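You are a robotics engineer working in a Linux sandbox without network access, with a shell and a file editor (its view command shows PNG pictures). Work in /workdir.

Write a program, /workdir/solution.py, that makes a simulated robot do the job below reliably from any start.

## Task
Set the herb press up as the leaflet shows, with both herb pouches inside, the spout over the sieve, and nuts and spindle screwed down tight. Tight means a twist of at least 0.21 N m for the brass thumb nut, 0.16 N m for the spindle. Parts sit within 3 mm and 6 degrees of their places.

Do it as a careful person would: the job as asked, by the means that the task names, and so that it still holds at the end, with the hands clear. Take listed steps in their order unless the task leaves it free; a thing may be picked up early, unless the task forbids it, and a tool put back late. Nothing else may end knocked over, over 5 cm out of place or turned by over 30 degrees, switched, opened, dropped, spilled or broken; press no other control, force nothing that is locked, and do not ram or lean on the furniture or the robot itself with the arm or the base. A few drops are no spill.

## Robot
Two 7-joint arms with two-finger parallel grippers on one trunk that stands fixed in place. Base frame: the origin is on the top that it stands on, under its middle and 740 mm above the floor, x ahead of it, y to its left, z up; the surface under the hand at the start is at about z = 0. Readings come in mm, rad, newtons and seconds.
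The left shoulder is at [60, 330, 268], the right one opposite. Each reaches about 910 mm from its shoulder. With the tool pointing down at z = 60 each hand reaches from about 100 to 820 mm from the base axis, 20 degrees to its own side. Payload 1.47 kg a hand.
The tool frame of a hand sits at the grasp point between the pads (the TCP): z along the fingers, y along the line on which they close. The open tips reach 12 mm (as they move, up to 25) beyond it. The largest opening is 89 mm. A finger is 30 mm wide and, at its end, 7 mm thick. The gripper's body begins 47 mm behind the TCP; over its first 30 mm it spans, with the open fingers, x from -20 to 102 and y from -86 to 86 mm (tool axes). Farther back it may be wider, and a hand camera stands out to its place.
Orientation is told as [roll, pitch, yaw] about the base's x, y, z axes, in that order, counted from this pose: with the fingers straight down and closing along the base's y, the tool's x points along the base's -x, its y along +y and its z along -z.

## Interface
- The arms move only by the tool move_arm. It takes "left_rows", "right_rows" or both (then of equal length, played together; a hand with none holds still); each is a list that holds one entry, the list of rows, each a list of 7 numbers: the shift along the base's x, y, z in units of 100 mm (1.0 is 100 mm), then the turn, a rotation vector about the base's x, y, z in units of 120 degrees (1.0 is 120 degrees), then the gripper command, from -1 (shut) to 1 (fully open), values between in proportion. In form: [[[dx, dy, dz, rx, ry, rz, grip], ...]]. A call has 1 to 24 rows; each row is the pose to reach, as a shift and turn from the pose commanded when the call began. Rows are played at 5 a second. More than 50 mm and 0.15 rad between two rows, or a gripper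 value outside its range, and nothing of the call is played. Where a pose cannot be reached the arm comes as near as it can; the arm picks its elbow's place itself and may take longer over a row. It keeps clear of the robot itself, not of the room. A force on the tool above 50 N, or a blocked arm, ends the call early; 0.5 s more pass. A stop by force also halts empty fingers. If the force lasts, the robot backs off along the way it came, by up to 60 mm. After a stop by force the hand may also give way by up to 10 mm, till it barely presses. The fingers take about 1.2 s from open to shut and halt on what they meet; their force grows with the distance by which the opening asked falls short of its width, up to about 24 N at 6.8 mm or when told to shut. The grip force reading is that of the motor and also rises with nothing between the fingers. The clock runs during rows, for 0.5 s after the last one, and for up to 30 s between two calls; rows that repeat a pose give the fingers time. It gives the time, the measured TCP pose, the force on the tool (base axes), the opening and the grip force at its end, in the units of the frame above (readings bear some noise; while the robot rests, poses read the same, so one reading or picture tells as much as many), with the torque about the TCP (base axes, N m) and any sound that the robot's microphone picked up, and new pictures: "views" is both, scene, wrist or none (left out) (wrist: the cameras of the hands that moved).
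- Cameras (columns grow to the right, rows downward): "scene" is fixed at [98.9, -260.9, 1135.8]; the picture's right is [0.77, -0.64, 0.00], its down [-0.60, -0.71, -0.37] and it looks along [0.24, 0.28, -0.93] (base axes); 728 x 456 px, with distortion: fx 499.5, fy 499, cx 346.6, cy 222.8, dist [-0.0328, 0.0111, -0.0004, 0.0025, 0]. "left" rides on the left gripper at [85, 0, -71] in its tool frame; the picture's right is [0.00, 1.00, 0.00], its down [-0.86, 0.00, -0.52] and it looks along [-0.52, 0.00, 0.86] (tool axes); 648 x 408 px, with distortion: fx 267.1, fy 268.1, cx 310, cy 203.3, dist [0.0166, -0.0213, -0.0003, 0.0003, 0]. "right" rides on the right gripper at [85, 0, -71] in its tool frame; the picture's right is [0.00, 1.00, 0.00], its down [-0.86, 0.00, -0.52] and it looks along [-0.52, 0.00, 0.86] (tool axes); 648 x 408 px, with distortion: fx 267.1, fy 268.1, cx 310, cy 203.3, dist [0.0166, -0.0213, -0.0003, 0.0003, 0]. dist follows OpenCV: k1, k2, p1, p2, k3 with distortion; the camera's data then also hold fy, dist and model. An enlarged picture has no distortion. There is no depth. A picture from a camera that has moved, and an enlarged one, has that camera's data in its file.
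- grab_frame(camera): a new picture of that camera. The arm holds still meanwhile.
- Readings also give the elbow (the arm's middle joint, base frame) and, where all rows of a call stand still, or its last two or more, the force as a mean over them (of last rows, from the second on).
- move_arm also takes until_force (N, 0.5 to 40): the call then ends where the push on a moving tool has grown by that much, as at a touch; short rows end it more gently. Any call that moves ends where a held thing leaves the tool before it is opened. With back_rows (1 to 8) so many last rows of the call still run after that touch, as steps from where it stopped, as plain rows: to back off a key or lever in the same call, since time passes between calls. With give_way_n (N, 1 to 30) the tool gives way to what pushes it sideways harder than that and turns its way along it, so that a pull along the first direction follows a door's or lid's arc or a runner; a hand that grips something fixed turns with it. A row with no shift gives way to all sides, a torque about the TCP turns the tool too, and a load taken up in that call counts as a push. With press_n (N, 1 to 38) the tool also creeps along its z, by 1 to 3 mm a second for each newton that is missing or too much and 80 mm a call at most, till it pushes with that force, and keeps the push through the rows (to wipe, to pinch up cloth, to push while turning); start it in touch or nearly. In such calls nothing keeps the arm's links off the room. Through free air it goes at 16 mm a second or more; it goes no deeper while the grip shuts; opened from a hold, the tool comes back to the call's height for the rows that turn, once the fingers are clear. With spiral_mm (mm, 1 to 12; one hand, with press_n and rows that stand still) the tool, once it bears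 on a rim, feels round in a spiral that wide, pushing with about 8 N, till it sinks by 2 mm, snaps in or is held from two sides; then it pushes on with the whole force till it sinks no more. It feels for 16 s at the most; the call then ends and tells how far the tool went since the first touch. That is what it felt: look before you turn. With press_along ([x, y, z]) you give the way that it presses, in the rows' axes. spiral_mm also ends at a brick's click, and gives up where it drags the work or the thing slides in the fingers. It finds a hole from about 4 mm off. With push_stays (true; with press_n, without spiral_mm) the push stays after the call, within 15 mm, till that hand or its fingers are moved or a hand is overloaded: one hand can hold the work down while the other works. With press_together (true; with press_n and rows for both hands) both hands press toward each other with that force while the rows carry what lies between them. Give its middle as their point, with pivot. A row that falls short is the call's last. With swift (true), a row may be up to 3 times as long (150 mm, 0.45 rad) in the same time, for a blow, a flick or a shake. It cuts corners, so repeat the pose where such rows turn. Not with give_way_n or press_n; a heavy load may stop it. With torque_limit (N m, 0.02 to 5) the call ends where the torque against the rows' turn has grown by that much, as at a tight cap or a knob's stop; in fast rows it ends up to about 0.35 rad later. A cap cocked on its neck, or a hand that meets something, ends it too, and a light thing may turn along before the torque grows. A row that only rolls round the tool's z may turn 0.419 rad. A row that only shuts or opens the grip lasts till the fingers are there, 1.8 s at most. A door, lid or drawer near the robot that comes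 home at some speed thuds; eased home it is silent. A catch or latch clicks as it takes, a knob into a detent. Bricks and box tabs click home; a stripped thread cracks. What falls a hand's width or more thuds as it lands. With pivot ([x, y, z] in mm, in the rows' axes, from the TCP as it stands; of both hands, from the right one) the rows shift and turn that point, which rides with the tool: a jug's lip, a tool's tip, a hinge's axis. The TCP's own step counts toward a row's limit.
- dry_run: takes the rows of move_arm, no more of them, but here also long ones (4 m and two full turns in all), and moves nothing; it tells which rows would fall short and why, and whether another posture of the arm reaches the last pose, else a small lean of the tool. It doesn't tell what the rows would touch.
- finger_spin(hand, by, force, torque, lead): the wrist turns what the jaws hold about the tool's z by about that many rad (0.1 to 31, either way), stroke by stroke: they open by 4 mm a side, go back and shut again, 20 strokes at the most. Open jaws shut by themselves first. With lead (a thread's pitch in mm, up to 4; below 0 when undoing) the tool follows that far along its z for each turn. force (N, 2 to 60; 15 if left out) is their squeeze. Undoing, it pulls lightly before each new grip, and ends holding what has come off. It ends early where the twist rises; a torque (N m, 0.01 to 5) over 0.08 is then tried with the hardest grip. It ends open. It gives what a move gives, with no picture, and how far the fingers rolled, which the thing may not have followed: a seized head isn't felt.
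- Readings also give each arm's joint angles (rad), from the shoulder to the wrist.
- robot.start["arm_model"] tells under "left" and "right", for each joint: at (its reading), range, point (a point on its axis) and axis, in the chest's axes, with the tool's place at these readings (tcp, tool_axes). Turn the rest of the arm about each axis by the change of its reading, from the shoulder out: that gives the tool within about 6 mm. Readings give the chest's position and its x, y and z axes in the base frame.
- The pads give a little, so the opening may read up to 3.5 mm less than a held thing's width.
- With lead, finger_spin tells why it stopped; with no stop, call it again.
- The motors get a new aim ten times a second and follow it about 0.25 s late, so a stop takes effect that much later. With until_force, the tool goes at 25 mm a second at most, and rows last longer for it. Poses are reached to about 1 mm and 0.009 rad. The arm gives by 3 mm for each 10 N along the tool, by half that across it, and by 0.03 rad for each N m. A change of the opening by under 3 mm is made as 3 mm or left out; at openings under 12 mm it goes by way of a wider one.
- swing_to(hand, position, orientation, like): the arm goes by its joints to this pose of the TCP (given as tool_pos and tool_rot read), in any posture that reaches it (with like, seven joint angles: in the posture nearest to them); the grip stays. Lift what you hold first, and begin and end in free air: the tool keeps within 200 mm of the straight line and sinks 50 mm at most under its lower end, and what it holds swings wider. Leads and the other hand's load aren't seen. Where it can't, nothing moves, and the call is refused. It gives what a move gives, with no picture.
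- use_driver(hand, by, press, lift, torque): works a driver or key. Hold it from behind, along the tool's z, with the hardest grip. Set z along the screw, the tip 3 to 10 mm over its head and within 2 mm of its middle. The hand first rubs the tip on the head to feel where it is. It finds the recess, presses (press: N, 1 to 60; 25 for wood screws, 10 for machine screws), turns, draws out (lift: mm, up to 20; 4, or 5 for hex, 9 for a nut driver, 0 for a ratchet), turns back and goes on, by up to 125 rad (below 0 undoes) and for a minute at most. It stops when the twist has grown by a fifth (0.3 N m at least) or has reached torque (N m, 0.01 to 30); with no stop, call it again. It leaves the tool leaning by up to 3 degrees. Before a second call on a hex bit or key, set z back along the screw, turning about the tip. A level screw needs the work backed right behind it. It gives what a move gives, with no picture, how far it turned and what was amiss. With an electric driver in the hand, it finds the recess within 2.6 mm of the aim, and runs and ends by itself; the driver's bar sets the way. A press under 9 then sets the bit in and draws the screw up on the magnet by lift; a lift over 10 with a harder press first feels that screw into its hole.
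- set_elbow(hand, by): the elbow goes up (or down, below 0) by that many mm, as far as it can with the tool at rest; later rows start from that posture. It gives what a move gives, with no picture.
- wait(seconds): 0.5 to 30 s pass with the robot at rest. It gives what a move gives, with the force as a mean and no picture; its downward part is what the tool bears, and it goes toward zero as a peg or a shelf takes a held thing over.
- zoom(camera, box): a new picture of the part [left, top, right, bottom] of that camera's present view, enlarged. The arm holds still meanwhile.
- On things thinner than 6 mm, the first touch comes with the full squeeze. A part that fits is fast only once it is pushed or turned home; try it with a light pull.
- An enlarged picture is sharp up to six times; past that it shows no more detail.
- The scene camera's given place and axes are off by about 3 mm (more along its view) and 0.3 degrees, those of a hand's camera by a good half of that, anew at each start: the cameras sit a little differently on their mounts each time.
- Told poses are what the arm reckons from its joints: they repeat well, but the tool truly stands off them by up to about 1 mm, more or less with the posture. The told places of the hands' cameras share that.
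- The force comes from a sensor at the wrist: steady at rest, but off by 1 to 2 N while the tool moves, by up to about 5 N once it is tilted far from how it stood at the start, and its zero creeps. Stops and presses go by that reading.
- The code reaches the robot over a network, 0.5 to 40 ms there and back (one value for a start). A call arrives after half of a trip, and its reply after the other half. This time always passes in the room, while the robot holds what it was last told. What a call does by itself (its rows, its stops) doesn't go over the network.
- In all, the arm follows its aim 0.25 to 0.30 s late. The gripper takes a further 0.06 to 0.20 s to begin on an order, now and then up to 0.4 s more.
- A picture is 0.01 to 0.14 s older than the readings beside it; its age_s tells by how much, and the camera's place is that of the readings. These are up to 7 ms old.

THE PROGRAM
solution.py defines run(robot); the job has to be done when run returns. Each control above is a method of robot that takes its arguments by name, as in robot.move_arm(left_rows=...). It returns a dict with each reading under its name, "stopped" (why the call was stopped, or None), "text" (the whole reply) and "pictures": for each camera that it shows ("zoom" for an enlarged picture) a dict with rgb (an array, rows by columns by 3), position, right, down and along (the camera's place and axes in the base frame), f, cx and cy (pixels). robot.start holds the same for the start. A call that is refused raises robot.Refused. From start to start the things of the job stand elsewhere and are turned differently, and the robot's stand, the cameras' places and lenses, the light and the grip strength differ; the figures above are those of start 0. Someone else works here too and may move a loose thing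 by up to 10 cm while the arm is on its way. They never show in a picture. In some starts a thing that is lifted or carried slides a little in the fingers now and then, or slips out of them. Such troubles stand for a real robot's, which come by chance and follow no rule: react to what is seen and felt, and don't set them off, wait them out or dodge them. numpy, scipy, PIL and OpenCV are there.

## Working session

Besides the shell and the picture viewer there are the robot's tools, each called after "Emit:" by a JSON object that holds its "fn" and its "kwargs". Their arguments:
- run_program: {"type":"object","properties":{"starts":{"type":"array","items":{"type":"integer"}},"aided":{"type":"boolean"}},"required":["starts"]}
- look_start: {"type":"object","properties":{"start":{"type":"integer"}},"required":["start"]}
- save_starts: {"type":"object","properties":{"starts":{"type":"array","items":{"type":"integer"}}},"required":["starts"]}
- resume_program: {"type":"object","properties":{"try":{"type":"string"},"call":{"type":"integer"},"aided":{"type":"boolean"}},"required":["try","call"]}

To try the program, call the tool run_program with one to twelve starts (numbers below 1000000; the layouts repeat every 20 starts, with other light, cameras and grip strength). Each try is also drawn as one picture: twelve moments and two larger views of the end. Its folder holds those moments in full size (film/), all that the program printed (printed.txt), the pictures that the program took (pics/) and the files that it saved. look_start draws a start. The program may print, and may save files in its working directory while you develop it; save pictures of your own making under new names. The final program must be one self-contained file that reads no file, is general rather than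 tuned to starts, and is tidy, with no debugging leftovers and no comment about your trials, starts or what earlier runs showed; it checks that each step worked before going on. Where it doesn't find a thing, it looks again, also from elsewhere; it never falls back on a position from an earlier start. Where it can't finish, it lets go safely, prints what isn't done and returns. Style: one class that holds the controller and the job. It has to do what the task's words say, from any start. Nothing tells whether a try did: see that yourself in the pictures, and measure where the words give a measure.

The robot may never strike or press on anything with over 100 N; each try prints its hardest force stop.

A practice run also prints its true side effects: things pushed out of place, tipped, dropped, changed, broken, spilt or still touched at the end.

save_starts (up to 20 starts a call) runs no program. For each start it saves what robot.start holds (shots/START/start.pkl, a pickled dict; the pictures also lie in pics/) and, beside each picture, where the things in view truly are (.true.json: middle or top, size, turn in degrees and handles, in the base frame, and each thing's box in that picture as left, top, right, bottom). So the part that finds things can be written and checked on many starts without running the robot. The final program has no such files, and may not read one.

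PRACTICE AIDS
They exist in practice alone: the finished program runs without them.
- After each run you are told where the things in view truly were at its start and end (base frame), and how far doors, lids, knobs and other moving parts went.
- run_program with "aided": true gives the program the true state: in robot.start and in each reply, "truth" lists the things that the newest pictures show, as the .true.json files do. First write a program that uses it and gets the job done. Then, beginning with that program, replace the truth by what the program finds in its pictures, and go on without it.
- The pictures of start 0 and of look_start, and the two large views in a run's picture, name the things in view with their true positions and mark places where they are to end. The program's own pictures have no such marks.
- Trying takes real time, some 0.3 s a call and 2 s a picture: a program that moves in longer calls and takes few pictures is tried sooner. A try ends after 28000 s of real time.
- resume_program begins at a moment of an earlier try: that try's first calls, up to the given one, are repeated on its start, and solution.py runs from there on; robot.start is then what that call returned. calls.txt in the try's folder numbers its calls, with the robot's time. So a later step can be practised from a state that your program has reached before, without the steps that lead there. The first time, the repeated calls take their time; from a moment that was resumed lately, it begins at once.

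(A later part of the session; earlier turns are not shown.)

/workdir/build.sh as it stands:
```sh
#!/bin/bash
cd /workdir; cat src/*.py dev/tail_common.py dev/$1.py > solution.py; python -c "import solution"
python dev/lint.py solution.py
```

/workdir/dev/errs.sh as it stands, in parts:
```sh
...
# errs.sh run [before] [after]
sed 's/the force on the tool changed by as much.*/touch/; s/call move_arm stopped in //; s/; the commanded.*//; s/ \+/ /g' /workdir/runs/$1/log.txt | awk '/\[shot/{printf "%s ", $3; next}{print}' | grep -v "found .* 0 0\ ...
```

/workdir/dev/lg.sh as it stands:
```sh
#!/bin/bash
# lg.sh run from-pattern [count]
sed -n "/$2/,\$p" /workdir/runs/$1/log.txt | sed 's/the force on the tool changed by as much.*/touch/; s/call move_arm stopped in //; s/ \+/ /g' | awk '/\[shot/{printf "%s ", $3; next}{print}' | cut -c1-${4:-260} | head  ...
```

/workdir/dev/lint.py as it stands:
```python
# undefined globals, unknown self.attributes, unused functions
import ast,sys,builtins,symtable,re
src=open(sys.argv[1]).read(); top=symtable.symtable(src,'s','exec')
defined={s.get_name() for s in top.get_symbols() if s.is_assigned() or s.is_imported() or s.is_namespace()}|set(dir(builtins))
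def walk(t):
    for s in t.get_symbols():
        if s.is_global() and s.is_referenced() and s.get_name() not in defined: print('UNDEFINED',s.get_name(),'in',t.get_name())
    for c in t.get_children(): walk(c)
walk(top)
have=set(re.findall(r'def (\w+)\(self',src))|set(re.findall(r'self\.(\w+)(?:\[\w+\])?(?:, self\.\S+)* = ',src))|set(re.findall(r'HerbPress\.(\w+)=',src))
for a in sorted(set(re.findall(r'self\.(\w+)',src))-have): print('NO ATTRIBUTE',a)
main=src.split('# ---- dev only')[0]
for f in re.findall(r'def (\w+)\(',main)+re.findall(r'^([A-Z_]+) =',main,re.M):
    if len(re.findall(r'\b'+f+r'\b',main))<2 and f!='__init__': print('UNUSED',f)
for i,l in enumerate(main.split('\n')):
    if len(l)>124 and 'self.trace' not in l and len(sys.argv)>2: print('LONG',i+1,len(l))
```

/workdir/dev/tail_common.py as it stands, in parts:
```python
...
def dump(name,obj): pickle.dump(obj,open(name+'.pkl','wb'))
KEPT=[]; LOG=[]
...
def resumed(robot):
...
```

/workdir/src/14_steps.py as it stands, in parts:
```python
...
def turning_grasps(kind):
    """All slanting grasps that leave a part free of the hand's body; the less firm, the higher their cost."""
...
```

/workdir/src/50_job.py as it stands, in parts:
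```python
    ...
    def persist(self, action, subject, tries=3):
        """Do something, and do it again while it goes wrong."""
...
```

```bash
cd /workdir; cat dev/callno.py; python dev/callno.py 020_start35 spindle; cat > dev/t_x.py <<'EOF'
def run(robot):
    self=resumed(robot)
    for g in turning_grasps('spindle'):
        if g.width==11: g.cost-=7
    try: self.persist(self.install,'spindle',tries=8)
    except Exception as e: print(traceback.format_exc()[-500:])
    dump('kept',KEPT)
EOF
./build.sh t_x
```

```text
import pickle,sys,glob
calls=[l.split() for l in open(f'/workdir/runs/{sys.argv[1]}/calls.txt')]
for f in glob.glob(f'/workdir/runs/{sys.argv[1]}/state_*.pkl'):
    t=pickle.load(open(f,'rb'))['reading']['t']; print(f.split('state_')[1][:-4],t,[(c[0],c[3]) for c in calls if len(c)>3 and c[0].isdigit() and abs(float(c[1])-t)<0.15])
nut 2 687.4 [('427', 'move_arm'), ('428', 'zoom')]
pouch 1 306.0 [('190', 'move_arm'), ('191', 'zoom')]
crossbar 437.5 [('278', 'move_arm'), ('279', 'zoom')]
pan 146.4 [('88', 'move_arm'), ('89', 'zoom')]
plunger 368.9 [('235', 'move_arm'), ('236', 'zoom')]
nut 1 527.4 [('337', 'move_arm'), ('338', 'zoom')]
sieve 108.8 [('61', 'move_arm'), ('62', 'zoom')]
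sleeve 280.9 [('172', 'move_arm'), ('173', 'zoom')]
tighten nut 2 729.4 [('453', 'move_arm'), ('454', 'zoom')]
beaker 38.0 [('35', 'swing_to'), ('36', 'zoom')]
tighten nut 1 571.6 [('362', 'move_arm'), ('363', 'zoom')]
spindle 851.9 [('496', 'move_arm'), ('497', 'zoom')]
disc 213.3 [('129', 'move_arm'), ('130', 'zoom')]
pouch 2 339.2 [('213', 'move_arm'), ('214', 'zoom')]
NO ATTRIBUTE probe
```

Emit:
{"fn": "resume_program", "kwargs": {"try": "020_start35", "call": 497, "aided": true}}

```text
start 35: the program ran to its end; ended at 1104 s after 128 calls; force stops 0; side effects: none; picture: runs/023_start35/film.png
truly, at the start (base frame, mm): white beaker middle [380.0, 74.0, 18.0], turned 63.0 degrees; red sieve middle [577.0, -64.0, 11.0], turned 178.0 degrees; drip pan middle [482.0, 247.0, 12.0], turned 75.0 degrees; drain disc middle [248.0, 286.0, 5.0], turned 83.0 degrees; perforated sleeve middle [502.0, -55.0, 31.0], turned -99.0 degrees; herb pouch middle [449.0, 128.0, 10.0], turned -88.0 degrees; herb pouch middle [275.0, 63.0, 10.0], turned 95.0 degrees; white plunger middle [172.0, -178.0, 18.0], turned -76.0 degrees; green crossbar middle [233.0, -422.0, 8.0], turned 70.0 degrees; brass thumb nut middle [436.0, -295.0, 38.0], turned 90.0 degrees; brass thumb nut middle [436.0, -345.0, 38.0], turned 90.0 degrees; spindle middle [358.0, -293.0, 23.0], turned 137.0 degrees; press frame middle [319.0, -110.0, 95.0], turned -90.0 degrees; press leaflet middle [599.0, -378.0, 133.0], turned -90.0 degrees
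truly, at the end (base frame, mm): white beaker middle [267.0, -111.0, 33.0], turned -157.0 degrees; red sieve middle [267.0, -110.0, 52.0], turned 178.0 degrees; drip pan middle [330.0, -110.0, 78.0], turned -89.0 degrees; drain disc middle [346.0, -110.0, 74.0], turned -15.0 degrees; perforated sleeve middle [345.0, -110.0, 101.0], turned -59.0 degrees; herb pouch middle [345.0, -111.0, 89.0], turned -113.0 degrees; herb pouch middle [345.0, -112.0, 109.0], turned 36.0 degrees; white plunger middle [346.0, -111.0, 137.0], turned 144.0 degrees; green crossbar middle [346.0, -111.0, 173.0], turned 90.0 degrees; brass thumb nut middle [346.0, -178.0, 189.0], turned -43.0 degrees; brass thumb nut middle [346.0, -42.0, 189.0], turned -176.0 degrees; spindle middle [346.0, -111.0, 216.0], turned 47.0 degrees; press frame middle [318.0, -110.0, 95.0], turned -90.0 degrees; press leaflet middle [599.0, -378.0, 133.0], turned -90.0 degrees
resumed /workdir/runs/020_start35/state_spindle.pkl
spindle: it does not show in the fingers
While a part was put down: it does not show in the fingers
spindle: it slipped while it was lifted
```

```bash
cd /workdir; bash dev/lg.sh 023_start35 "take" 90 200
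```

```text
852 take spindle right 24 37 None [ 0.12 -0.43 0. 2.81 0.05 0.72 -0.75] [ 0.53 0.23 0. 2.09 -0. 0.82 -0.25]
0 860 seen [ 328.28 -324.36 23.2 ] [0.78 1.66 3.82] 1.572 0.64
1 867 seen [ 328.41 -324.27 22.1 ] [ 0.13 0.09 -1.1 ] 1.556 0.69
870 grip 11.5 27.8 [-0.2 -0.4 0. ]
872 lifted 11.5 27.7 [ 0.2 -0.1 -0.9]
2 879 alternative 0.28 0.34 [ -1.29 -1.18 -19.53]
879 load [ 0.34 -3.33 -0.2 ] [11.67 0.01 0.45] 0.28
879 ERROR spindle it does not show in the fingers
3 882 alternative 0.27 0.39 [ -1.07 -0.36 -21.89]
882 load [-1.89 -3. 21.7 ] [ 0.48 16.82 0.02] 0.39
882 ERROR put down it does not show in the fingers
885 row 19 (right hand): touch
892 let go 25.7 [-0.2 0.1 -0.4]
4 5 6 7 8 9 10 11 12 906 found spindle [510.28 -56.43 7.46] 179 0.85
13 930 found spindle [509.17 -55.94 7.37] 179 0.58
14 930 found spindle [509.17 -55.93 7.36] 179 0.58
930 take spindle right 26 31 None [ 0.74 0.77 0. 1.22 -0.37 1.72 -0.58] [ 0.56 0.5 0. 1.86 0.91 1.23 -2.33]
15 948 seen [509.35 -58. 86.13] [-0.21 -0.22 -0.21] 3.119 0.51
16 954 seen [506.82 -58.62 86.05] [-2.53 -0.62 -0.09] 3.105 0.47
955 grip 11.5 27.5 [-0.3 0.1 0.3]
957 lifted 11.5 27.9 [ 0. -0.2 -0.6]
17 964 alternative 0.52 0.58 [0.52 0.36 3.94]
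964 load [-0.36 0.5 -1.48] [ 0.2 -0.29 -0.48] 0.52
967 row 24 (right hand): touch
973 down [0. 0. 0.] [0.3 0.28 2.43] [ 0.3 -0.6 -0.2] 11.5
975 let go 25.7 [ 0.1 -0.5 -0.5]
18 977 found spindle [363.08 96.89 22.99] 88 0.62
19 977 found spindle [363.09 96.92 22.99] 88 0.63
977 take spindle right 32 25 block [ 0.77 0.45 0.45 1.87 -0.78 1.17 2.26] [-0.71 0.02 0. 2.51 1.09 1.21 0.65]
20 998 seen [427.15 50.19 23.57] [0.55 0.18 3.35] 1.573 0.48
21 1005 seen [427.05 50.51 23.04] [-0.1 0.32 -0.53] 1.573 0.62
1008 grip 52.1 27.2 [-0.3 0.2 -0.1]
1008 row 5 (right hand): the held thing left the tool; the commanded pose is now the measured one
1010 ERROR spindle it slipped while it was lifted
1014 let go 13.9 [-0.2 -0.3 -0.2]
22 1015 found spindle [376.46 96.07 24.13] 75 0.77
23 1015 found spindle [376.44 96.11 24.13] 75 0.77
1015 take spindle right 49 33 block [ 1.12 0.34 0. 2. -0.67 0.9 1.98] [-0.54 0.23 0. 2.1 0.58 1.43 0.58]
24 1024 seen [446.87 66.19 5.65] [0.4 0.5 1.82] 1.336 0.7
25 1031 seen [446.37 66.18 5.54] [-0.5 -0.01 -0.11] 1.333 0.77
1035 grip 52.1 26.9 [-0.5 0.4 0.2]
1036 lifted 52.1 26.6 [-0.1 -0.1 -1.4]
26 1049 load [-0.26 -0.03 0.22] [ 0.05 -0.21 -0.07] 0.81
1049 block [ 1.02 -0. -0.33] 0.87
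1052 row 23 (right hand): touch
1057 down [0. 0. 0.] [0.04 0.11 0.13] [-0.2 -0.4 0. ] 51.6
1060 let go 65.5 [-0.1 0.1 -0.7]
1060 take spindle right 31 67 frame [-0.21 -0.38 0. 2.59 0.01 0.93 0.14] [ 0.1 -0.46 0.45 2.22 0.2 1.34 -2.67]
27 1063 block [ 0.48 0.03 -0.52] 0.82
1063 seen [ 437.04 -399.64 3.75] [ 0.49 -0. -0.48] 0.001 0.72
28 1068 block [-0.38 0.46 -0.23] 0.8
1068 seen [ 436.63 -399.49 3.68] [-0.41 0.15 -0.07] 0.006 0.78
1070 grip 45.1 27.3 [-0.2 0.1 0.2]
1073 lifted 45.1 27.4 [ 0. 0. -1.1]
29 1083 load [-1.5 0.03 0.16] [-0.09 -0.26 0.17] 0.7
1083 frame [-0.27 0. -0.09] 0.71
1086 row 12 (right hand): touch
1089 down [ 0.28 -0.95 0. ] [ 1.67 -0.53 -2.1 ] [0.5 0. 0.3] 45.1
1094 turned [ 345.43 -111.38 173.52] -0.145 [-5.5 -0.7 2.6] [0.03, -0.21, 0.03]
1099 turned [ 346.62 -109.73 171.93] 2.225 [1.1 2.3 2.4] [0.21, 0.12, 0.03]
1099 row 4 (right hand): touch
1101 pulled True [ 346.42 -109.54 171.93] [ 1. 4.1 -0.2]
1104 let go 59.3 [-0.2 -0.1 -0.4]
30 1104 frame [ 0.4 -0.17 -0.04] 0.75
1104 seated spindle [ 0.06 -0.85 16.14] [-0.17 -0.01 46.67] 0.77
```

View /workdir/runs/023_start35/film.png

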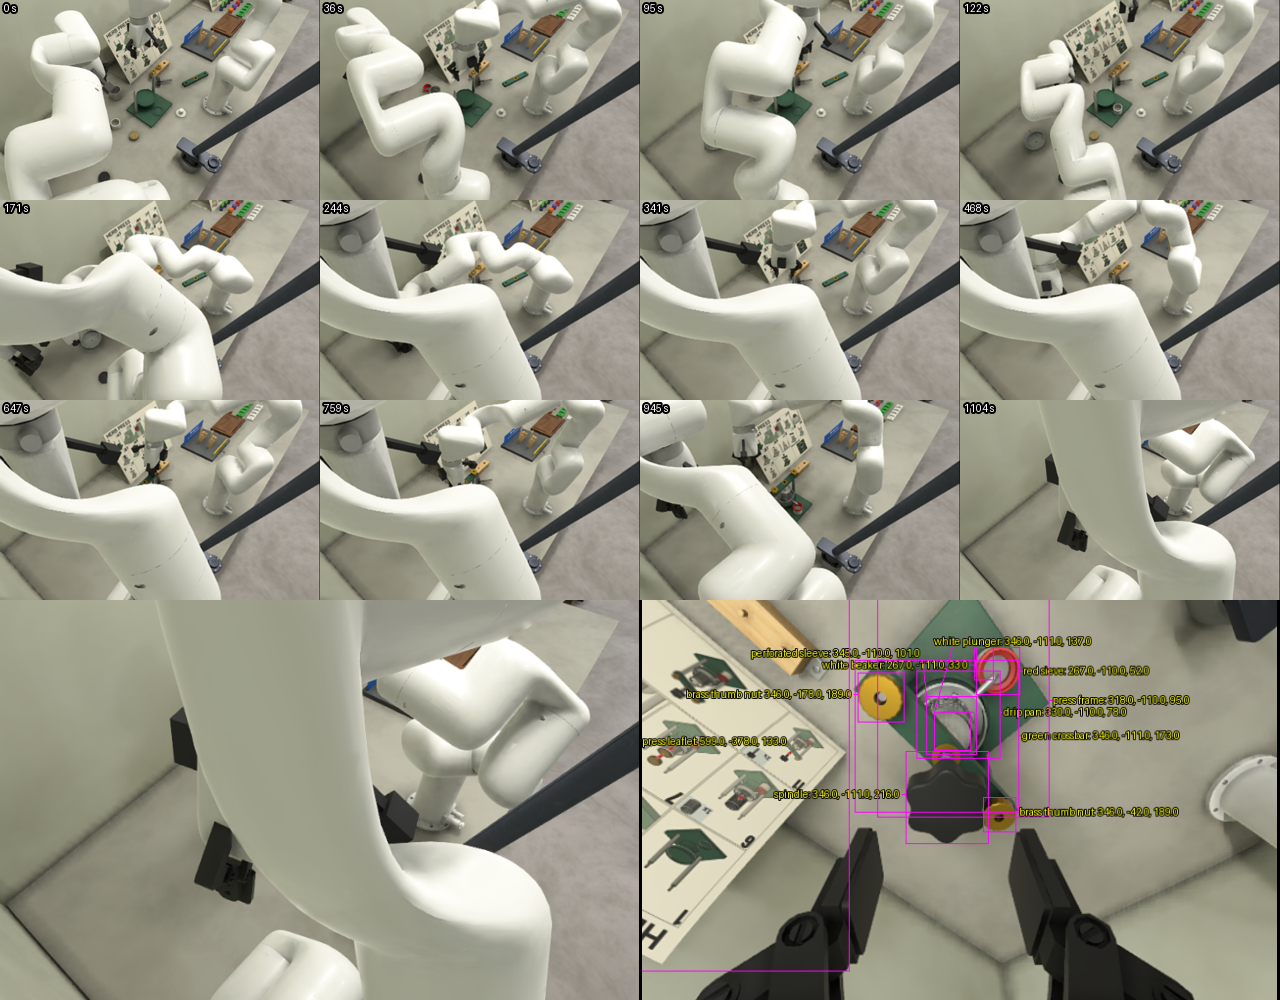

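```bash
cd /workdir; ./build.sh t_job
```

```text
(no output)
```

Emit:
{"fn": "run_program", "kwargs": {"starts": [40,41,42,43,44,45,46,47,48,49,50,51], "aided": true}}

```text
start 40: the program ran to its end; ended at 1129 s after 594 calls; force stops 0; side effects: none; picture: runs/024_start40/film.png
truly, at the start (base frame, mm): white beaker middle [112.0, 159.0, 18.0], turned -20.0 degrees; red sieve middle [225.0, 249.0, 11.0], turned 23.0 degrees; drip pan middle [423.0, 173.0, 12.0], turned 94.0 degrees; drain disc middle [538.0, 318.0, 5.0], turned 109.0 degrees; perforated sleeve middle [607.0, 117.0, 31.0], turned -89.0 degrees; herb pouch middle [401.0, 357.0, 10.0], turned 32.0 degrees; herb pouch middle [533.0, 46.0, 10.0], turned -164.0 degrees; green crossbar middle [363.0, -290.0, 8.0], turned 53.0 degrees; brass thumb nut middle [486.0, -245.0, 38.0], turned 90.0 degrees; brass thumb nut middle [486.0, -295.0, 38.0], turned 90.0 degrees; spindle middle [500.0, -27.0, 23.0], turned -57.0 degrees; press frame middle [369.0, -60.0, 95.0], turned -90.0 degrees; press leaflet middle [637.0, -318.0, 133.0], turned -92.0 degrees
truly, at the end (base frame, mm): white beaker middle [318.0, -60.0, 33.0], turned 101.0 degrees; red sieve middle [318.0, -61.0, 52.0], turned 63.0 degrees; drip pan middle [381.0, -60.0, 78.0], turned -90.0 degrees; drain disc middle [396.0, -60.0, 74.0], turned 46.0 degrees; perforated sleeve middle [396.0, -61.0, 101.0], turned -150.0 degrees; herb pouch middle [395.0, -60.0, 89.0], turned -20.0 degrees; herb pouch middle [397.0, -63.0, 109.0], turned 176.0 degrees; white plunger middle [396.0, -61.0, 137.0], turned 24.0 degrees; green crossbar middle [396.0, -61.0, 173.0], turned 90.0 degrees; brass thumb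 nut middle [396.0, -128.0, 189.0], turned -42.0 degrees; brass thumb nut middle [396.0, 8.0, 189.0], turned -173.0 degrees; spindle middle [396.0, -61.0, 200.0], turned -60.0 degrees; press frame middle [369.0, -60.0, 95.0], turned -90.0 degrees; press leaflet middle [637.0, -318.0, 133.0], turned -92.0 degrees
sieve: it is no longer where it was
The herb press is set up and screwed down tight.
real 4303

start 41: the program ran to its end; ended at 1118 s after 590 calls; force stops 0; side effects: none; picture: runs/024_start41/film.png
truly, at the start (base frame, mm): white beaker middle [159.0, 146.0, 18.0], turned -92.0 degrees; red sieve middle [301.0, 346.0, 11.0], turned 172.0 degrees; drip pan middle [294.0, 218.0, 12.0], turned -80.0 degrees; drain disc middle [553.0, 293.0, 5.0], turned 156.0 degrees; perforated sleeve middle [527.0, 143.0, 31.0], turned 39.0 degrees; herb pouch middle [495.0, 40.0, 10.0], turned -134.0 degrees; herb pouch middle [417.0, 297.0, 10.0], turned 33.0 degrees; green crossbar middle [342.0, -181.0, 8.0], turned 88.0 degrees; brass thumb nut middle [436.0, -145.0, 38.0], turned 90.0 degrees; brass thumb nut middle [436.0, -195.0, 38.0], turned 90.0 degrees; spindle middle [249.0, -138.0, 23.0], turned 129.0 degrees; press frame middle [319.0, 40.0, 95.0], turned -90.0 degrees; press leaflet middle [587.0, -268.0, 133.0], turned -88.0 degrees
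truly, at the end (base frame, mm): white beaker middle [268.0, 40.0, 33.0], turned 8.0 degrees; red sieve middle [268.0, 40.0, 52.0], turned 112.0 degrees; drip pan middle [331.0, 40.0, 78.0], turned -91.0 degrees; drain disc middle [346.0, 40.0, 74.0], turned 176.0 degrees; perforated sleeve middle [346.0, 40.0, 101.0], turned 20.0 degrees; herb pouch middle [348.0, 40.0, 109.0], turned -115.0 degrees; herb pouch middle [346.0, 40.0, 89.0], turned -13.0 degrees; white plunger middle [346.0, 40.0, 137.0], turned -110.0 degrees; green crossbar middle [347.0, 41.0, 173.0], turned 90.0 degrees; brass thumb nut middle [346.0, 108.0, 189.0], turned 114.0 degrees; brass thumb nut middle [346.0, -28.0, 189.0], turned 104.0 degrees; spindle middle [347.0, 41.0, 200.0], turned 140.0 degrees; press leaflet middle [587.0, -268.0, 133.0], turned -88.0 degrees; press frame middle [319.0, 40.0, 95.0], turned -90.0 degrees; blue header sign middle [441.0, -585.0, 47.0], turned -90.0 degrees
The herb press is set up and screwed down tight.
real 4171

start 42: the program ran to its end; ended at 1173 s after 629 calls; force stops 0; side effects: none; picture: runs/024_start42/film.png
truly, at the start (base frame, mm): white beaker middle [224.0, 173.0, 18.0], turned -175.0 degrees; red sieve middle [342.0, 89.0, 11.0], turned -22.0 degrees; drip pan middle [584.0, -2.0, 12.0], turned 128.0 degrees; drain disc middle [119.0, 213.0, 5.0], turned -108.0 degrees; perforated sleeve middle [607.0, 131.0, 31.0], turned 3.0 degrees; herb pouch middle [180.0, 58.0, 10.0], turned 101.0 degrees; herb pouch middle [479.0, 139.0, 10.0], turned 57.0 degrees; white plunger middle [233.0, -199.0, 18.0], turned 96.0 degrees; green crossbar middle [329.0, -270.0, 8.0], turned 96.0 degrees; brass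 thumb nut middle [486.0, -245.0, 38.0], turned 90.0 degrees; brass thumb nut middle [486.0, -295.0, 38.0], turned 90.0 degrees; spindle middle [432.0, -462.0, 23.0], turned 67.0 degrees; press frame middle [369.0, -60.0, 95.0], turned -90.0 degrees; press leaflet middle [642.0, -352.0, 133.0], turned -89.0 degrees
truly, at the end (base frame, mm): white beaker middle [318.0, -60.0, 33.0], turned 20.0 degrees; red sieve middle [318.0, -60.0, 52.0], turned 39.0 degrees; drip pan middle [380.0, -60.0, 78.0], turned -89.0 degrees; perforated sleeve middle [396.0, -59.0, 101.0], turned -25.0 degrees; herb pouch middle [393.0, -60.0, 109.0], turned 100.0 degrees; herb pouch middle [396.0, -61.0, 89.0], turned 35.0 degrees; white plunger middle [396.0, -60.0, 137.0], turned 76.0 degrees; green crossbar middle [397.0, -61.0, 173.0], turned 90.0 degrees; brass thumb nut middle [396.0, -128.0, 189.0], turned -28.0 degrees; brass thumb nut middle [396.0, 8.0, 189.0], turned -95.0 degrees; spindle middle [397.0, -61.0, 200.0], turned 0.0 degrees; press frame middle [369.0, -60.0, 95.0], turned -90.0 degrees; press leaflet middle [642.0, -352.0, 133.0], turned -89.0 degrees
pan: the fingers do not get down round it
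pan: it is no longer where it was
disc: the left arm was stopped on its way
sleeve: it slipped while it was lifted
nut 2: the right arm was stopped on its way
The herb press is set up and screwed down tight.
real 4329

start 43: the program ran to its end; ended at 983 s after 527 calls; force stops 0; side effects: none; picture: runs/024_start43/film.png
truly, at the start (base frame, mm): white beaker middle [192.0, 52.0, 18.0], turned 31.0 degrees; red sieve middle [595.0, 524.0, 11.0], turned -76.0 degrees; drip pan middle [121.0, 536.0, 12.0], turned 141.0 degrees; drain disc middle [351.0, 618.0, 5.0], turned 140.0 degrees; perforated sleeve middle [441.0, 404.0, 31.0], turned 117.0 degrees; herb pouch middle [628.0, 343.0, 10.0], turned -124.0 degrees; herb pouch middle [548.0, 276.0, 10.0], turned 128.0 degrees; white plunger middle [206.0, 373.0, 18.0], turned -174.0 degrees; green crossbar middle [317.0, 6.0, 8.0], turned 67.0 degrees; brass thumb nut middle [486.0, 55.0, 38.0], turned 90.0 degrees; brass thumb nut middle [485.0, -42.0, 38.0], turned 95.0 degrees; spindle middle [473.0, -126.0, 23.0], turned -39.0 degrees; press frame middle [368.0, 240.0, 95.0], turned -90.0 degrees; press leaflet middle [637.0, -30.0, 133.0], turned -90.0 degrees
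truly, at the end (base frame, mm): white beaker middle [317.0, 241.0, 33.0], turned -149.0 degrees; red sieve middle [317.0, 240.0, 52.0], turned -176.0 degrees; drip pan middle [380.0, 241.0, 78.0], turned -90.0 degrees; drain disc middle [396.0, 240.0, 74.0], turned 101.0 degrees; perforated sleeve middle [397.0, 241.0, 101.0], turned 58.0 degrees; herb pouch middle [396.0, 241.0, 89.0], turned -164.0 degrees; herb pouch middle [398.0, 241.0, 109.0], turned 130.0 degrees; white plunger middle [397.0, 240.0, 137.0], turned 167.0 degrees; green crossbar middle [397.0, 240.0, 173.0], turned 90.0 degrees; brass thumb nut middle [396.0, 309.0, 189.0], turned -23.0 degrees; brass thumb nut middle [396.0, 173.0, 189.0], turned -86.0 degrees; spindle middle [397.0, 240.0, 200.0], turned 170.0 degrees; blue header sign middle [491.0, -385.0, 47.0], turned -90.0 degrees; stepped side middle [421.0, -389.0, 76.0], turned 0.0 degrees; display plinth middle [366.0, -670.0, 10.0], turned -90.0 degrees; stepped side middle [351.0, -389.0, 76.0], turned 0.0 degrees
The herb press is set up and screwed down tight.
real 3846

start 44: the program ran to its end; ended at 993 s after 556 calls; force stops 0; side effects: none; picture: runs/024_start44/film.png
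truly, at the start (base frame, mm): white beaker middle [513.0, 263.0, 18.0], turned -100.0 degrees; red sieve middle [424.0, 308.0, 11.0], turned -168.0 degrees; drip pan middle [378.0, 213.0, 12.0], turned -88.0 degrees; drain disc middle [506.0, 160.0, 5.0], turned -51.0 degrees; perforated sleeve middle [648.0, 80.0, 31.0], turned -28.0 degrees; herb pouch middle [176.0, -2.0, 10.0], turned -17.0 degrees; herb pouch middle [179.0, 209.0, 10.0], turned 81.0 degrees; white plunger middle [410.0, -277.0, 18.0], turned 74.0 degrees; green crossbar middle [333.0, -394.0, 8.0], turned -157.0 degrees; brass thumb nut middle [486.0, -245.0, 38.0], turned 90.0 degrees; brass thumb nut middle [486.0, -295.0, 38.0], turned 90.0 degrees; spindle middle [143.0, -238.0, 23.0], turned 94.0 degrees; press frame middle [369.0, -60.0, 95.0], turned -90.0 degrees; press leaflet middle [634.0, -316.0, 133.0], turned -88.0 degrees
truly, at the end (base frame, mm): white beaker middle [318.0, -61.0, 33.0], turned -19.0 degrees; red sieve middle [317.0, -62.0, 52.0], turned 133.0 degrees; drip pan middle [381.0, -60.0, 78.0], turned -90.0 degrees; drain disc middle [396.0, -60.0, 74.0], turned -109.0 degrees; perforated sleeve middle [396.0, -59.0, 101.0], turned 52.0 degrees; herb pouch middle [393.0, -60.0, 109.0], turned 32.0 degrees; herb pouch middle [395.0, -61.0, 89.0], turned 65.0 degrees; white plunger middle [397.0, -59.0, 137.0], turned 95.0 degrees; green crossbar middle [397.0, -59.0, 173.0], turned -90.0 degrees; brass thumb nut middle [396.0, 8.0, 189.0], turned -46.0 degrees; brass thumb nut middle [396.0, -128.0, 189.0], turned -65.0 degrees; spindle middle [397.0, -59.0, 200.0], turned 120.0 degrees; press frame middle [369.0, -60.0, 95.0], turned -90.0 degrees; press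 leaflet middle [634.0, -316.0, 133.0], turned -88.0 degrees
plunger: it is no longer where it was
The herb press is set up and screwed down tight.
real 3874

start 45: the program ran to its end; ended at 248 s after 113 calls; force stops 0; side effects: none; picture: runs/024_start45/film.png
truly, at the start (base frame, mm): white beaker middle [198.0, 30.0, 18.0], turned -123.0 degrees; red sieve middle [263.0, 135.0, 11.0], turned 97.0 degrees; drip pan middle [572.0, 8.0, 12.0], turned 104.0 degrees; drain disc middle [522.0, 325.0, 5.0], turned -146.0 degrees; perforated sleeve middle [388.0, 122.0, 31.0], turned 178.0 degrees; herb pouch middle [493.0, 176.0, 10.0], turned 106.0 degrees; herb pouch middle [196.0, 306.0, 10.0], turned 155.0 degrees; white plunger middle [187.0, -108.0, 18.0], turned -51.0 degrees; green crossbar middle [256.0, -296.0, 8.0], turned 5.0 degrees; brass thumb nut middle [486.0, -245.0, 38.0], turned 90.0 degrees; brass thumb nut middle [486.0, -295.0, 38.0], turned 90.0 degrees; spindle middle [385.0, -376.0, 23.0], turned -2.0 degrees; press frame middle [369.0, -60.0, 95.0], turned -90.0 degrees; press leaflet middle [637.0, -294.0, 133.0], turned -90.0 degrees
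truly, at the end (base frame, mm): white beaker middle [301.0, -60.0, 37.0], turned -66.0 degrees; red sieve middle [263.0, 135.0, 11.0], turned 97.0 degrees; drip pan middle [572.0, 8.0, 12.0], turned 104.0 degrees; drain disc middle [522.0, 325.0, 5.0], turned -146.0 degrees; perforated sleeve middle [388.0, 122.0, 31.0], turned 178.0 degrees; herb pouch middle [493.0, 176.0, 10.0], turned 106.0 degrees; herb pouch middle [196.0, 306.0, 10.0], turned 155.0 degrees; white plunger middle [187.0, -108.0, 18.0], turned -51.0 degrees; green crossbar middle [256.0, -296.0, 8.0], turned 5.0 degrees; brass thumb nut middle [486.0, -245.0, 38.0], turned 90.0 degrees; brass thumb nut middle [486.0, -295.0, 38.0], turned 90.0 degrees; spindle middle [385.0, -376.0, 23.0], turned -2.0 degrees; press frame middle [369.0, -60.0, 95.0], turned -90.0 degrees; press leaflet middle [637.0, -294.0, 133.0], turned -90.0 degrees
beaker: the left arm was stopped on its way
beaker: it does not sit right
beaker: no arm can take it
beaker: no arm can take it
beaker: no arm can take it
beaker: no arm can take it
beaker: no arm can take it
beaker: no arm can take it
beaker: no arm can take it
Not done: beaker, sieve, pan, disc, sleeve, pouch 1, pouch 2, plunger, crossbar, nut 1, nut 2, spindle (no arm can take it)
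real 768

start 46: the program ran to its end; ended at 1115 s after 600 calls; force stops 0; side effects: none; picture: runs/024_start46/film.png
truly, at the start (base frame, mm): white beaker middle [346.0, 281.0, 18.0], turned -79.0 degrees; red sieve middle [208.0, 30.0, 11.0], turned -28.0 degrees; drip pan middle [335.0, 126.0, 12.0], turned 101.0 degrees; drain disc middle [114.0, 172.0, 5.0], turned 49.0 degrees; perforated sleeve middle [346.0, -221.0, 31.0], turned 95.0 degrees; herb pouch middle [422.0, 289.0, 10.0], turned -87.0 degrees; herb pouch middle [510.0, 159.0, 10.0], turned 177.0 degrees; white plunger middle [192.0, -119.0, 18.0], turned 156.0 degrees; green crossbar middle [304.0, -319.0, 8.0], turned -172.0 degrees; brass thumb nut middle [486.0, -245.0, 38.0], turned 90.0 degrees; brass thumb nut middle [485.0, -295.0, 38.0], turned 97.0 degrees; spindle middle [503.0, -8.0, 23.0], turned 162.0 degrees; press frame middle [369.0, -60.0, 95.0], turned -90.0 degrees; press leaflet middle [637.0, -353.0, 133.0], turned -91.0 degrees
truly, at the end (base frame, mm): white beaker middle [318.0, -60.0, 33.0], turned 81.0 degrees; red sieve middle [318.0, -60.0, 52.0], turned -8.0 degrees; drip pan middle [381.0, -59.0, 78.0], turned -89.0 degrees; perforated sleeve middle [396.0, -59.0, 101.0], turned 108.0 degrees; herb pouch middle [394.0, -60.0, 89.0], turned -134.0 degrees; herb pouch middle [395.0, -60.0, 109.0], turned -176.0 degrees; white plunger middle [396.0, -59.0, 137.0], turned 156.0 degrees; green crossbar middle [396.0, -59.0, 173.0], turned -90.0 degrees; brass thumb nut middle [396.0, 8.0, 189.0], turned -122.0 degrees; brass thumb nut middle [396.0, -128.0, 189.0], turned 165.0 degrees; spindle middle [396.0, -59.0, 200.0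], turned 0.0 degrees; press frame middle [368.0, -60.0, 95.0], turned -90.0 degrees; press leaflet middle [637.0, -353.0, 133.0], turned -91.0 degrees
sleeve: the right arm was stopped on its way
sleeve: it slipped while it was lifted
pouch 2: it does not show in the fingers
The herb press is set up and screwed down tight.
real 4080

start 47: the program ran to its end; ended at 1018 s after 548 calls; force stops 0; side effects: none; picture: runs/024_start47/film.png
truly, at the start (base frame, mm): white beaker middle [203.0, -142.0, 18.0], turned -153.0 degrees; red sieve middle [238.0, 287.0, 11.0], turned 172.0 degrees; drip pan middle [416.0, 133.0, 12.0], turned -49.0 degrees; drain disc middle [246.0, 121.0, 5.0], turned -63.0 degrees; herb pouch middle [430.0, 284.0, 10.0], turned 173.0 degrees; herb pouch middle [564.0, 189.0, 10.0], turned -152.0 degrees; white plunger middle [177.0, -324.0, 18.0], turned 15.0 degrees; green crossbar middle [343.0, -223.0, 8.0], turned -178.0 degrees; brass thumb nut middle [486.0, -245.0, 38.0], turned 90.0 degrees; brass thumb nut middle [486.0, -295.0, 38.0], turned 90.0 degrees; spindle middle [588.0, -11.0, 23.0], turned -162.0 degrees; press frame middle [369.0, -60.0, 95.0], turned -90.0 degrees; press leaflet middle [636.0, -346.0, 133.0], turned -92.0 degrees
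truly, at the end (base frame, mm): white beaker middle [318.0, -60.0, 33.0], turned 27.0 degrees; red sieve middle [317.0, -60.0, 52.0], turned 133.0 degrees; drip pan middle [381.0, -59.0, 78.0], turned -91.0 degrees; drain disc middle [396.0, -59.0, 74.0], turned -124.0 degrees; perforated sleeve middle [396.0, -60.0, 101.0], turned 157.0 degrees; herb pouch middle [395.0, -60.0, 89.0], turned 132.0 degrees; herb pouch middle [398.0, -59.0, 109.0], turned -150.0 degrees; white plunger middle [396.0, -60.0, 137.0], turned 135.0 degrees; green crossbar middle [396.0, -59.0, 173.0], turned -90.0 degrees; brass thumb nut middle [396.0, 8.0, 189.0], turned 30.0 degrees; brass thumb nut middle [396.0, -128.0, 189.0], turned -172.0 degrees; spindle middle [396.0, -59.0, 200.0], turned 0.0 degrees; press frame middle [368.0, -60.0, 95.0], turned -90.0 degrees; press leaflet middle [636.0, -346.0, 133.0], turned -92.0 degrees
The herb press is set up and screwed down tight.
real 3938

start 48: the program ran to its end; ended at 1029 s after 567 calls; force stops 0; side effects: none; picture: runs/024_start48/film.png
truly, at the start (base frame, mm): white beaker middle [342.0, 345.0, 18.0], turned 179.0 degrees; red sieve middle [125.0, 175.0, 11.0], turned 34.0 degrees; drip pan middle [323.0, 146.0, 12.0], turned -11.0 degrees; drain disc middle [268.0, 304.0, 5.0], turned 101.0 degrees; perforated sleeve middle [437.0, 158.0, 31.0], turned 156.0 degrees; herb pouch middle [597.0, 79.0, 10.0], turned -118.0 degrees; herb pouch middle [161.0, 82.0, 10.0], turned 5.0 degrees; white plunger middle [86.0, -100.0, 18.0], turned -143.0 degrees; green crossbar middle [326.0, -458.0, 8.0], turned 67.0 degrees; brass thumb nut middle [436.0, -295.0, 38.0], turned 90.0 degrees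; brass thumb nut middle [436.0, -345.0, 38.0], turned 90.0 degrees; spindle middle [448.0, -38.0, 23.0], turned 172.0 degrees; press frame middle [319.0, -110.0, 95.0], turned -90.0 degrees; press leaflet middle [585.0, -383.0, 133.0], turned -89.0 degrees
truly, at the end (base frame, mm): white beaker middle [268.0, -111.0, 33.0], turned -41.0 degrees; red sieve middle [267.0, -110.0, 52.0], turned 14.0 degrees; drip pan middle [329.0, -110.0, 78.0], turned -90.0 degrees; perforated sleeve middle [345.0, -110.0, 101.0], turned 136.0 degrees; herb pouch middle [347.0, -110.0, 109.0], turned -78.0 degrees; white plunger middle [345.0, -111.0, 137.0], turned 137.0 degrees; green crossbar middle [346.0, -110.0, 173.0], turned 90.0 degrees; brass thumb nut middle [346.0, -42.0, 189.0], turned 16.0 degrees; brass thumb nut middle [346.0, -178.0, 189.0], turned 150.0 degrees; spindle middle [346.0, -110.0, 200.0], turned -120.0 degrees; press leaflet middle [585.0, -383.0, 133.0], turned -89.0 degrees; press frame middle [318.0, -110.0, 95.0], turned -90.0 degrees
The herb press is set up and screwed down tight.
real 3939

start 49: the program ran to its end; ended at 1251 s after 683 calls; force stops 0; side effects: none; picture: runs/024_start49/film.png
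truly, at the start (base frame, mm): white beaker middle [123.0, 49.0, 18.0], turned -99.0 degrees; red sieve middle [338.0, 365.0, 11.0], turned 60.0 degrees; drip pan middle [286.0, 195.0, 12.0], turned -84.0 degrees; drain disc middle [93.0, 155.0, 5.0], turned -45.0 degrees; perforated sleeve middle [411.0, 141.0, 31.0], turned 137.0 degrees; herb pouch middle [415.0, 28.0, 10.0], turned -36.0 degrees; herb pouch middle [537.0, 134.0, 10.0], turned -94.0 degrees; white plunger middle [101.0, -36.0, 18.0], turned 33.0 degrees; green crossbar middle [233.0, -240.0, 8.0], turned -163.0 degrees; brass thumb nut middle [386.0, -195.0, 38.0], turned 90.0 degrees; brass thumb nut middle [386.0, -245.0, 38.0], turned 90.0 degrees; spindle middle [369.0, -372.0, 23.0], turned -28.0 degrees; press frame middle [269.0, -10.0, 95.0], turned -90.0 degrees; press leaflet middle [536.0, -277.0, 133.0], turned -91.0 degrees
truly, at the end (base frame, mm): white beaker middle [218.0, -10.0, 33.0], turned 81.0 degrees; red sieve middle [217.0, -10.0, 52.0], turned -19.0 degrees; drip pan middle [280.0, -9.0, 78.0], turned -88.0 degrees; perforated sleeve middle [296.0, -9.0, 101.0], turned 102.0 degrees; herb pouch middle [296.0, -10.0, 89.0], turned -36.0 degrees; herb pouch middle [294.0, -8.0, 109.0], turned -122.0 degrees; white plunger middle [296.0, -10.0, 137.0], turned 166.0 degrees; green crossbar middle [296.0, -9.0, 173.0], turned 90.0 degrees; brass thumb nut middle [296.0, 58.0, 189.0], turned 95.0 degrees; brass thumb nut middle [296.0, -78.0, 189.0], turned -95.0 degrees; spindle middle [296.0, -9.0, 200.0], turned -99.0 degrees; press leaflet middle [536.0, -277.0, 133.0], turned -91.0 degrees; stepped side middle [321.0, -639.0, 76.0], turned 0.0 degrees; blue header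 sign middle [391.0, -635.0, 47.0], turned -90.0 degrees; stepped side middle [251.0, -639.0, 76.0], turned 0.0 degrees; yellow price strip middle [191.0, -635.0, 22.0], turned -90.0 degrees
sleeve: it is no longer where it was
sleeve: the right arm was stopped on its way
plunger: the left arm was stopped on its way
plunger: the left arm was stopped on its way
nut 1: it slipped while it was lifted
The herb press is set up and screwed down tight.
real 4509

start 50: the program ran to its end; ended at 1105 s after 605 calls; force stops 0; side effects: none; picture: runs/024_start50/film.png
truly, at the start (base frame, mm): white beaker middle [427.0, 262.0, 18.0], turned -105.0 degrees; red sieve middle [123.0, 201.0, 11.0], turned -124.0 degrees; drip pan middle [297.0, 194.0, 12.0], turned -71.0 degrees; drain disc middle [275.0, 359.0, 5.0], turned -38.0 degrees; perforated sleeve middle [425.0, 133.0, 31.0], turned -70.0 degrees; herb pouch middle [523.0, 205.0, 10.0], turned -72.0 degrees; herb pouch middle [616.0, 270.0, 10.0], turned -155.0 degrees; white plunger middle [206.0, -234.0, 18.0], turned -119.0 degrees; green crossbar middle [142.0, 20.0, 8.0], turned 116.0 degrees; brass thumb nut middle [436.0, -195.0, 38.0], turned 90.0 degrees; brass thumb nut middle [436.0, -245.0, 38.0], turned 90.0 degrees; spindle middle [288.0, -380.0, 23.0], turned -137.0 degrees; press frame middle [319.0, -10.0, 95.0], turned -90.0 degrees; press leaflet middle [578.0, -250.0, 133.0], turned -93.0 degrees
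truly, at the end (base frame, mm): white beaker middle [268.0, -10.0, 33.0], turned -165.0 degrees; red sieve middle [269.0, -10.0, 52.0], turned -24.0 degrees; drip pan middle [330.0, -10.0, 78.0], turned -89.0 degrees; drain disc middle [345.0, -10.0, 74.0], turned -118.0 degrees; perforated sleeve middle [345.0, -10.0, 101.0], turned -51.0 degrees; herb pouch middle [345.0, -10.0, 89.0], turned -72.0 degrees; herb pouch middle [346.0, -9.0, 109.0], turned -95.0 degrees; white plunger middle [345.0, -10.0, 137.0], turned -159.0 degrees; green crossbar middle [346.0, -9.0, 173.0], turned 90.0 degrees; brass thumb nut middle [346.0, 58.0, 189.0], turned 97.0 degrees; brass thumb nut middle [346.0, -78.0, 189.0], turned 130.0 degrees; spindle middle [346.0, -9.0, 200.0], turned 80.0 degrees; press leaflet middle [578.0, -250.0, 133.0], turned -93.0 degrees; press frame middle [318.0, -10.0, 95.0], turned -90.0 degrees
crossbar: the fingers do not get down round it
crossbar: it is no longer where it was
The herb press is set up and screwed down tight.
real 4160

start 51: the program ran to its end; ended at 1178 s after 638 calls; force stops 0; side effects: none; picture: runs/024_start51/film.png
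truly, at the start (base frame, mm): white beaker middle [444.0, 113.0, 18.0], turned -135.0 degrees; red sieve middle [115.0, -1.0, 11.0], turned -53.0 degrees; drip pan middle [277.0, 84.0, 12.0], turned -62.0 degrees; drain disc middle [234.0, 235.0, 5.0], turned 12.0 degrees; perforated sleeve middle [570.0, 8.0, 31.0], turned -116.0 degrees; herb pouch middle [469.0, -124.0, 10.0], turned -103.0 degrees; herb pouch middle [334.0, 331.0, 10.0], turned 117.0 degrees; white plunger middle [129.0, -216.0, 18.0], turned -116.0 degrees; green crossbar middle [232.0, -315.0, 8.0], turned -72.0 degrees; brass thumb nut middle [386.0, -295.0, 38.0], turned 90.0 degrees; brass thumb nut middle [386.0, -345.0, 38.0], turned 90.0 degrees; spindle middle [356.0, -431.0, 23.0], turned 14.0 degrees; press frame middle [269.0, -110.0, 95.0], turned -90.0 degrees; press leaflet middle [526.0, -400.0, 133.0], turned -89.0 degrees
truly, at the end (base frame, mm): white beaker middle [217.0, -110.0, 33.0], turned -175.0 degrees; red sieve middle [217.0, -110.0, 52.0], turned -33.0 degrees; drip pan middle [281.0, -110.0, 78.0], turned -91.0 degrees; perforated sleeve middle [296.0, -110.0, 101.0], turned 164.0 degrees; herb pouch middle [295.0, -109.0, 109.0], turned -101.0 degrees; herb pouch middle [295.0, -110.0, 89.0], turned 97.0 degrees; white plunger middle [296.0, -109.0, 137.0], turned 164.0 degrees; green crossbar middle [296.0, -109.0, 173.0], turned -90.0 degrees; brass thumb nut middle [296.0, -42.0, 189.0], turned 50.0 degrees; brass thumb nut middle [296.0, -178.0, 189.0], turned 155.0 degrees; spindle middle [296.0, -109.0, 200.0], turned 64.0 degrees; press leaflet middle [526.0, -400.0, 133.0], turned -89.0 degrees; press frame middle [269.0, -110.0, 95.0], turned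 -90.0 degrees
The herb press is set up and screwed down tight.
real 4220
```

```bash
cd /workdir; bash dev/lg.sh 024_start45 "STEP beaker" 45 200; echo; for n in 40 42 44 49 47; do echo == $n; grep -h "seated pouch\|slid \[\|seated sleeve" runs/024_start$n/log.txt | sed 's/ \+/ /g' | cut -c1-110; done
```

```text
77 STEP beaker
77 take beaker left 56 13 frame [ 1.14 -0.3 0. 2.69 0. 0.76 -2.7 ] [ 1.02 0.19 0. 2.27 0. 0.68 -2.13]
22 113 seen [197.49 29.97 -0.52] [ 0.58 -0.11 -0.51] 0.001 0.89
23 118 seen [197.47 29.73 -0.9 ] [-0.02 -0.24 -0.38] 0.001 0.85
120 grip 43.6 26.7 [0. 0.2 0.6]
121 lifted 43.6 26.6 [ 0.2 0.4 -0.3]
123 row 2 (left hand): the held thing left the tool; the commanded pose is now the measured one
124 ERROR beaker the left arm was stopped on its way
128 let go 10.8 [0.1 0.5 0.2]
24 129 frame [0.73 0.84 0.06] 0.66
129 seated beaker [ 2.49 -0.73 0.01] [0.09 0.01 0. ] 0.29
25 130 frame [-0.23 0.35 -0.22] 0.6
130 seated beaker [ 0.6 -0.14 0.01] [ 0.09 -0.27 0. ] 0.25
26 131 frame [ 0.01 -0.39 -0.05] 0.69
131 seated beaker [ 3.03 -1.81 0.01] [-0.1 -0.16 0. ] 0.27
27 131 frame [-0.01 -0.03 -0.09] 0.67
131 seated beaker [ 2.92 -1.8 0.2 ] [ 0.13 -0.05 0. ] 0.27
28 29 30 31 32 33 34 35 36 147 found disc [521.99 323.9 4.5 ] 0 0.89
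147 found plunger [ 185.98 -107.67 17.97] 0 0.89
147 found pouch 1 [195.23 305.91 10.5 ] 0 0.88
147 found crossbar [ 255.14 -296.08 7.88] 0 0.87
147 found pouch 2 [492.19 174.7 10.51] 0 0.85
147 found sleeve [387.73 121.57 31.05] 0 0.85
147 found nut 1 [ 484.44 -295.47 37.97] 0 0.85
147 found spindle [ 382.13 -410.73 23.04] 89 0.84
147 found nut 2 [ 484.61 -245.33 37.99] 0 0.83
147 found sieve [262.53 134.47 10.45] 0 0.79
147 found pan [571.28 6.56 11.98] 0 0.69
147 found beaker [300.77 -49.31 21.68] 90 0.53
37 38 39 40 41 42 43 44 45 193 found disc [522.07 324.64 4.49] 0 0.9
193 found crossbar [ 254.66 -296.15 7.9 ] 0 0.89
193 found plunger [ 185.98 -107.43 17.98] 0 0.87
193 found pouch 1 [194.8 305.33 10.51] 0 0.87
193 found pouch 2 [492.27 174.71 10.51] 0 0.85
193 found sleeve [387.86 121.73 31.05] 0 0.84
193 found nut 1 [ 483.14 -245.52 38. ] 0 0.83
193 found nut 2 [ 483.08 -295.4 38. ] 0 0.82
193 found spindle [ 381.49 -410.99 23. ] 91 0.81
193 found sieve [262.63 134.85 10.46] 0 0.77
193 found pan [571.9 7.93 11.94] 0 0.65
193 found beaker [ 555.05 -158.11 21.66] 90 0.51
46 225 found beaker [ 563.14 -156.24 21.65] 90 0.55
47 225 found beaker [ 563.12 -156.3 21.66] 90 0.53
225 ERROR beaker no arm can take it
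225 ERROR beaker no arm can take it

== 40
310 seated sleeve [-0.03 -0.99 0.49] [-0.45 0.12 0. ] 0.83
350 seated pouch 1 [-3.33 -0.69]
362 slid [ 3.33 0.69 -0. ] [ 3.5 0.44 -4.56] [-0.6 0.4 1.2]
365 seated pouch 1 [0.87 1.11]
377 slid [-0.87 -1.11 -0. ] [-0.88 -1.7 -4.86] [0.9 0.3 2.5]
380 seated pouch 1 [-0.63 1.11]
412 seated pouch 2 [ 1.47 -2.19]
== 42
318 seated sleeve [0.29 0.65 0.53] [ 0.12 -0.1 0. ] 0.82
351 seated pouch 1 [-3.01 1.25]
366 slid [ 3.01 -1.25 -0. ] [ 3.08 -0.82 -4.06] [-0.6 -0.3 1.2]
369 seated pouch 1 [0.29 0.65]
398 seated pouch 2 [-2.41 1.85]
409 slid [ 1.06 -1.25 -0. ] [ 1.07 -0.47 -4.36] [0.2 0.4 2.3]
412 seated pouch 2 [-2.41 1.85]
422 slid [ 0.53 -0.63 -0. ] [ 0.48 -0.13 -4.26] [0.1 0.4 2.1]
425 seated pouch 2 [-2.41 1.55]
== 44
237 seated sleeve [-0.1 -0.11 0.6 ] [-0.02 -0. 0. ] 0.86
302 seated pouch 1 [-2.19 -0.72]
316 slid [ 2.19 0.72 -0. ] [ 2.27 0.08 -4.26] [-0.6 -0.8 2.6]
319 seated pouch 1 [-0.69 2.58]
330 slid [ 0.69 -2.58 -0. ] [ 0.61 -3.08 -4.26] [0.1 1.4 2.9]
334 seated pouch 1 [-0.4 -1.02]
361 seated pouch 2 [-2.8 -0.42]
372 slid [ 1.6 0.72 -0. ] [ 0.71 0.07 -4.56] [-0.7 -0.8 2.4]
375 seated pouch 2 [-2.49 0.48]
== 49
422 seated sleeve [-0.15 1.12 0.47] [0.09 0.08 0. ] 0.82
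450 seated pouch 1 [-1.65 1.12]
462 slid [ 1.65 -1.12 -0. ] [ 2.62 -0.94 -3.86] [-0.9 0.2 3.2]
465 seated pouch 1 [-1.35 0.52]
476 slid [ 1.35 -0.52 -0. ] [ 1.79 -0.18 -3.76] [0.1 0.5 1. ]
480 seated pouch 1 [-0.15 -0.68]
509 seated pouch 2 [-1.95 2.02]
519 slid [ 1.05 -0.67 -0. ] [ 1.19 0.17 -4.36] [ 0.3 -0.1 2.1]
522 seated pouch 2 [-2.25 1.72]
== 47
262 seated sleeve [0.58 0.16 0.41] [-0.02 0.06 0. ] 0.82
298 seated pouch 1 [-1.82 -1.04]
310 slid [ 1.82 1.04 -0. ] [ 1.4 1.65 -4.46] [ 0.3 -1.3 2.5]
314 seated pouch 1 [-1.22 -0.14]
347 seated pouch 2 [ 2.08 -0.14]
```

```bash
cd /workdir; for n in 42 50; do echo == $n; sed 's/the force on the tool changed by as much.*/touch/; s/call move_arm stopped in //; s/; the commanded.*//; s/ \+/ /g' runs/024_start$n/log.txt | awk '/\[shot/{printf "%s ", $3; next}{print}' | grep -B5 -A10 "do not get down" | cut -c1-190; done
```

```text
== 42
124 seated sieve [-0.03 0.14 -0.01] [ 0.06 0.05 -0. ] 0.84
124 STEP pan
124 take pan right 28 7 frame [ 0.55 0.42 0. 1.83 -0. 0.9 -1.64] [0.62 0.12 0. 2.2 0. 0.82 2.19]
22 130 seen [571.35 -11.67 -0.38] [-0.96 1.2 -0.4 ] 0.001 0.71
132 row 4 (right hand): touch
135 ERROR pan the fingers do not get down round it
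138 take pan left 28 7 frame [ 1.02 0.6 -0.45 1.61 0.29 1. 2.69] [ 0.8 0.36 0. 1.88 0. 0.91 -0.77]
23 149 seen [578.54 -3.37 -0.68] [ 7.19 8.3 -0.3 ] 0.001 0.05
149 ERROR pan it is no longer where it was
24 154 found pan [604.36 -53.65 11.96] 0 0.73
25 154 found pan [604.37 -53.66 11.96] 0 0.73
154 take pan right 13 7 frame [ 0.45 0.4 0. 1.86 -0. 0.89 -1.8 ] [0.62 0.12 0. 2.2 0. 0.82 2.19]
26 158 seen [591.64 -64.7 -0.24] [-0.47 -1.22 -0.21] 0.001 0.71
27 163 seen [591.49 -64.59 -0.24] [-0.15 0.11 0. ] 0.001 0.69
166 grip 6.1 27.3 [-0.3 0.3 0.2]
168 lifted 6.1 27.6 [-0.5 0.2 -1.9]
== 50
436 seated plunger [-0.67 0.44 -0.02] [0.26 0.33 0. ] 0.62
436 STEP crossbar
436 take crossbar right 12 35 None [ 1.18 -0.33 0. 2.87 1.41 0.5 -2.09] [ 0.75 0.7 0. 1.5 0.8 1.12 -2.03]
55 445 seen [140.67 21.32 -0.52] [ 0.34 -0.48 -0.43] 0.0 0.84
446 row 4 (right hand): touch
450 ERROR crossbar the fingers do not get down round it
453 take crossbar left 13 35 None [ 0.41 0.42 0.9 2.08 -0.16 1.49 -2.81] [ 0.05 0.29 0. 2.09 0.52 1.31 -2.58]
56 468 seen [139.56 30.36 -0.57] [-1.11 9.04 -0.05] 0.0 0.19
468 ERROR crossbar it is no longer where it was
57 470 found crossbar [147.71 78.06 7.88] 0 0.78
58 470 found crossbar [147.72 78.06 7.88] 0 0.78
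470 take crossbar right 13 48 frame [ 1.81 0.02 -0.45 2.4 0.01 0.72 -0.66] [ 0.77 -0.04 0. 2.05 0. 1.13 -0.8 ]
59 483 seen [147.64 78.16 -0.49] [-0.07 0.09 -0.37] 0.0 0.84
60 488 seen [148. 78.23 -0.5 ] [ 0.36 0.07 -0.01] 0.001 0.81
490 grip 28.0 23.6 [0.2 0.3 0.2]
491 lifted 28.0 24.2 [ 0.2 0.2 -1.8]
```

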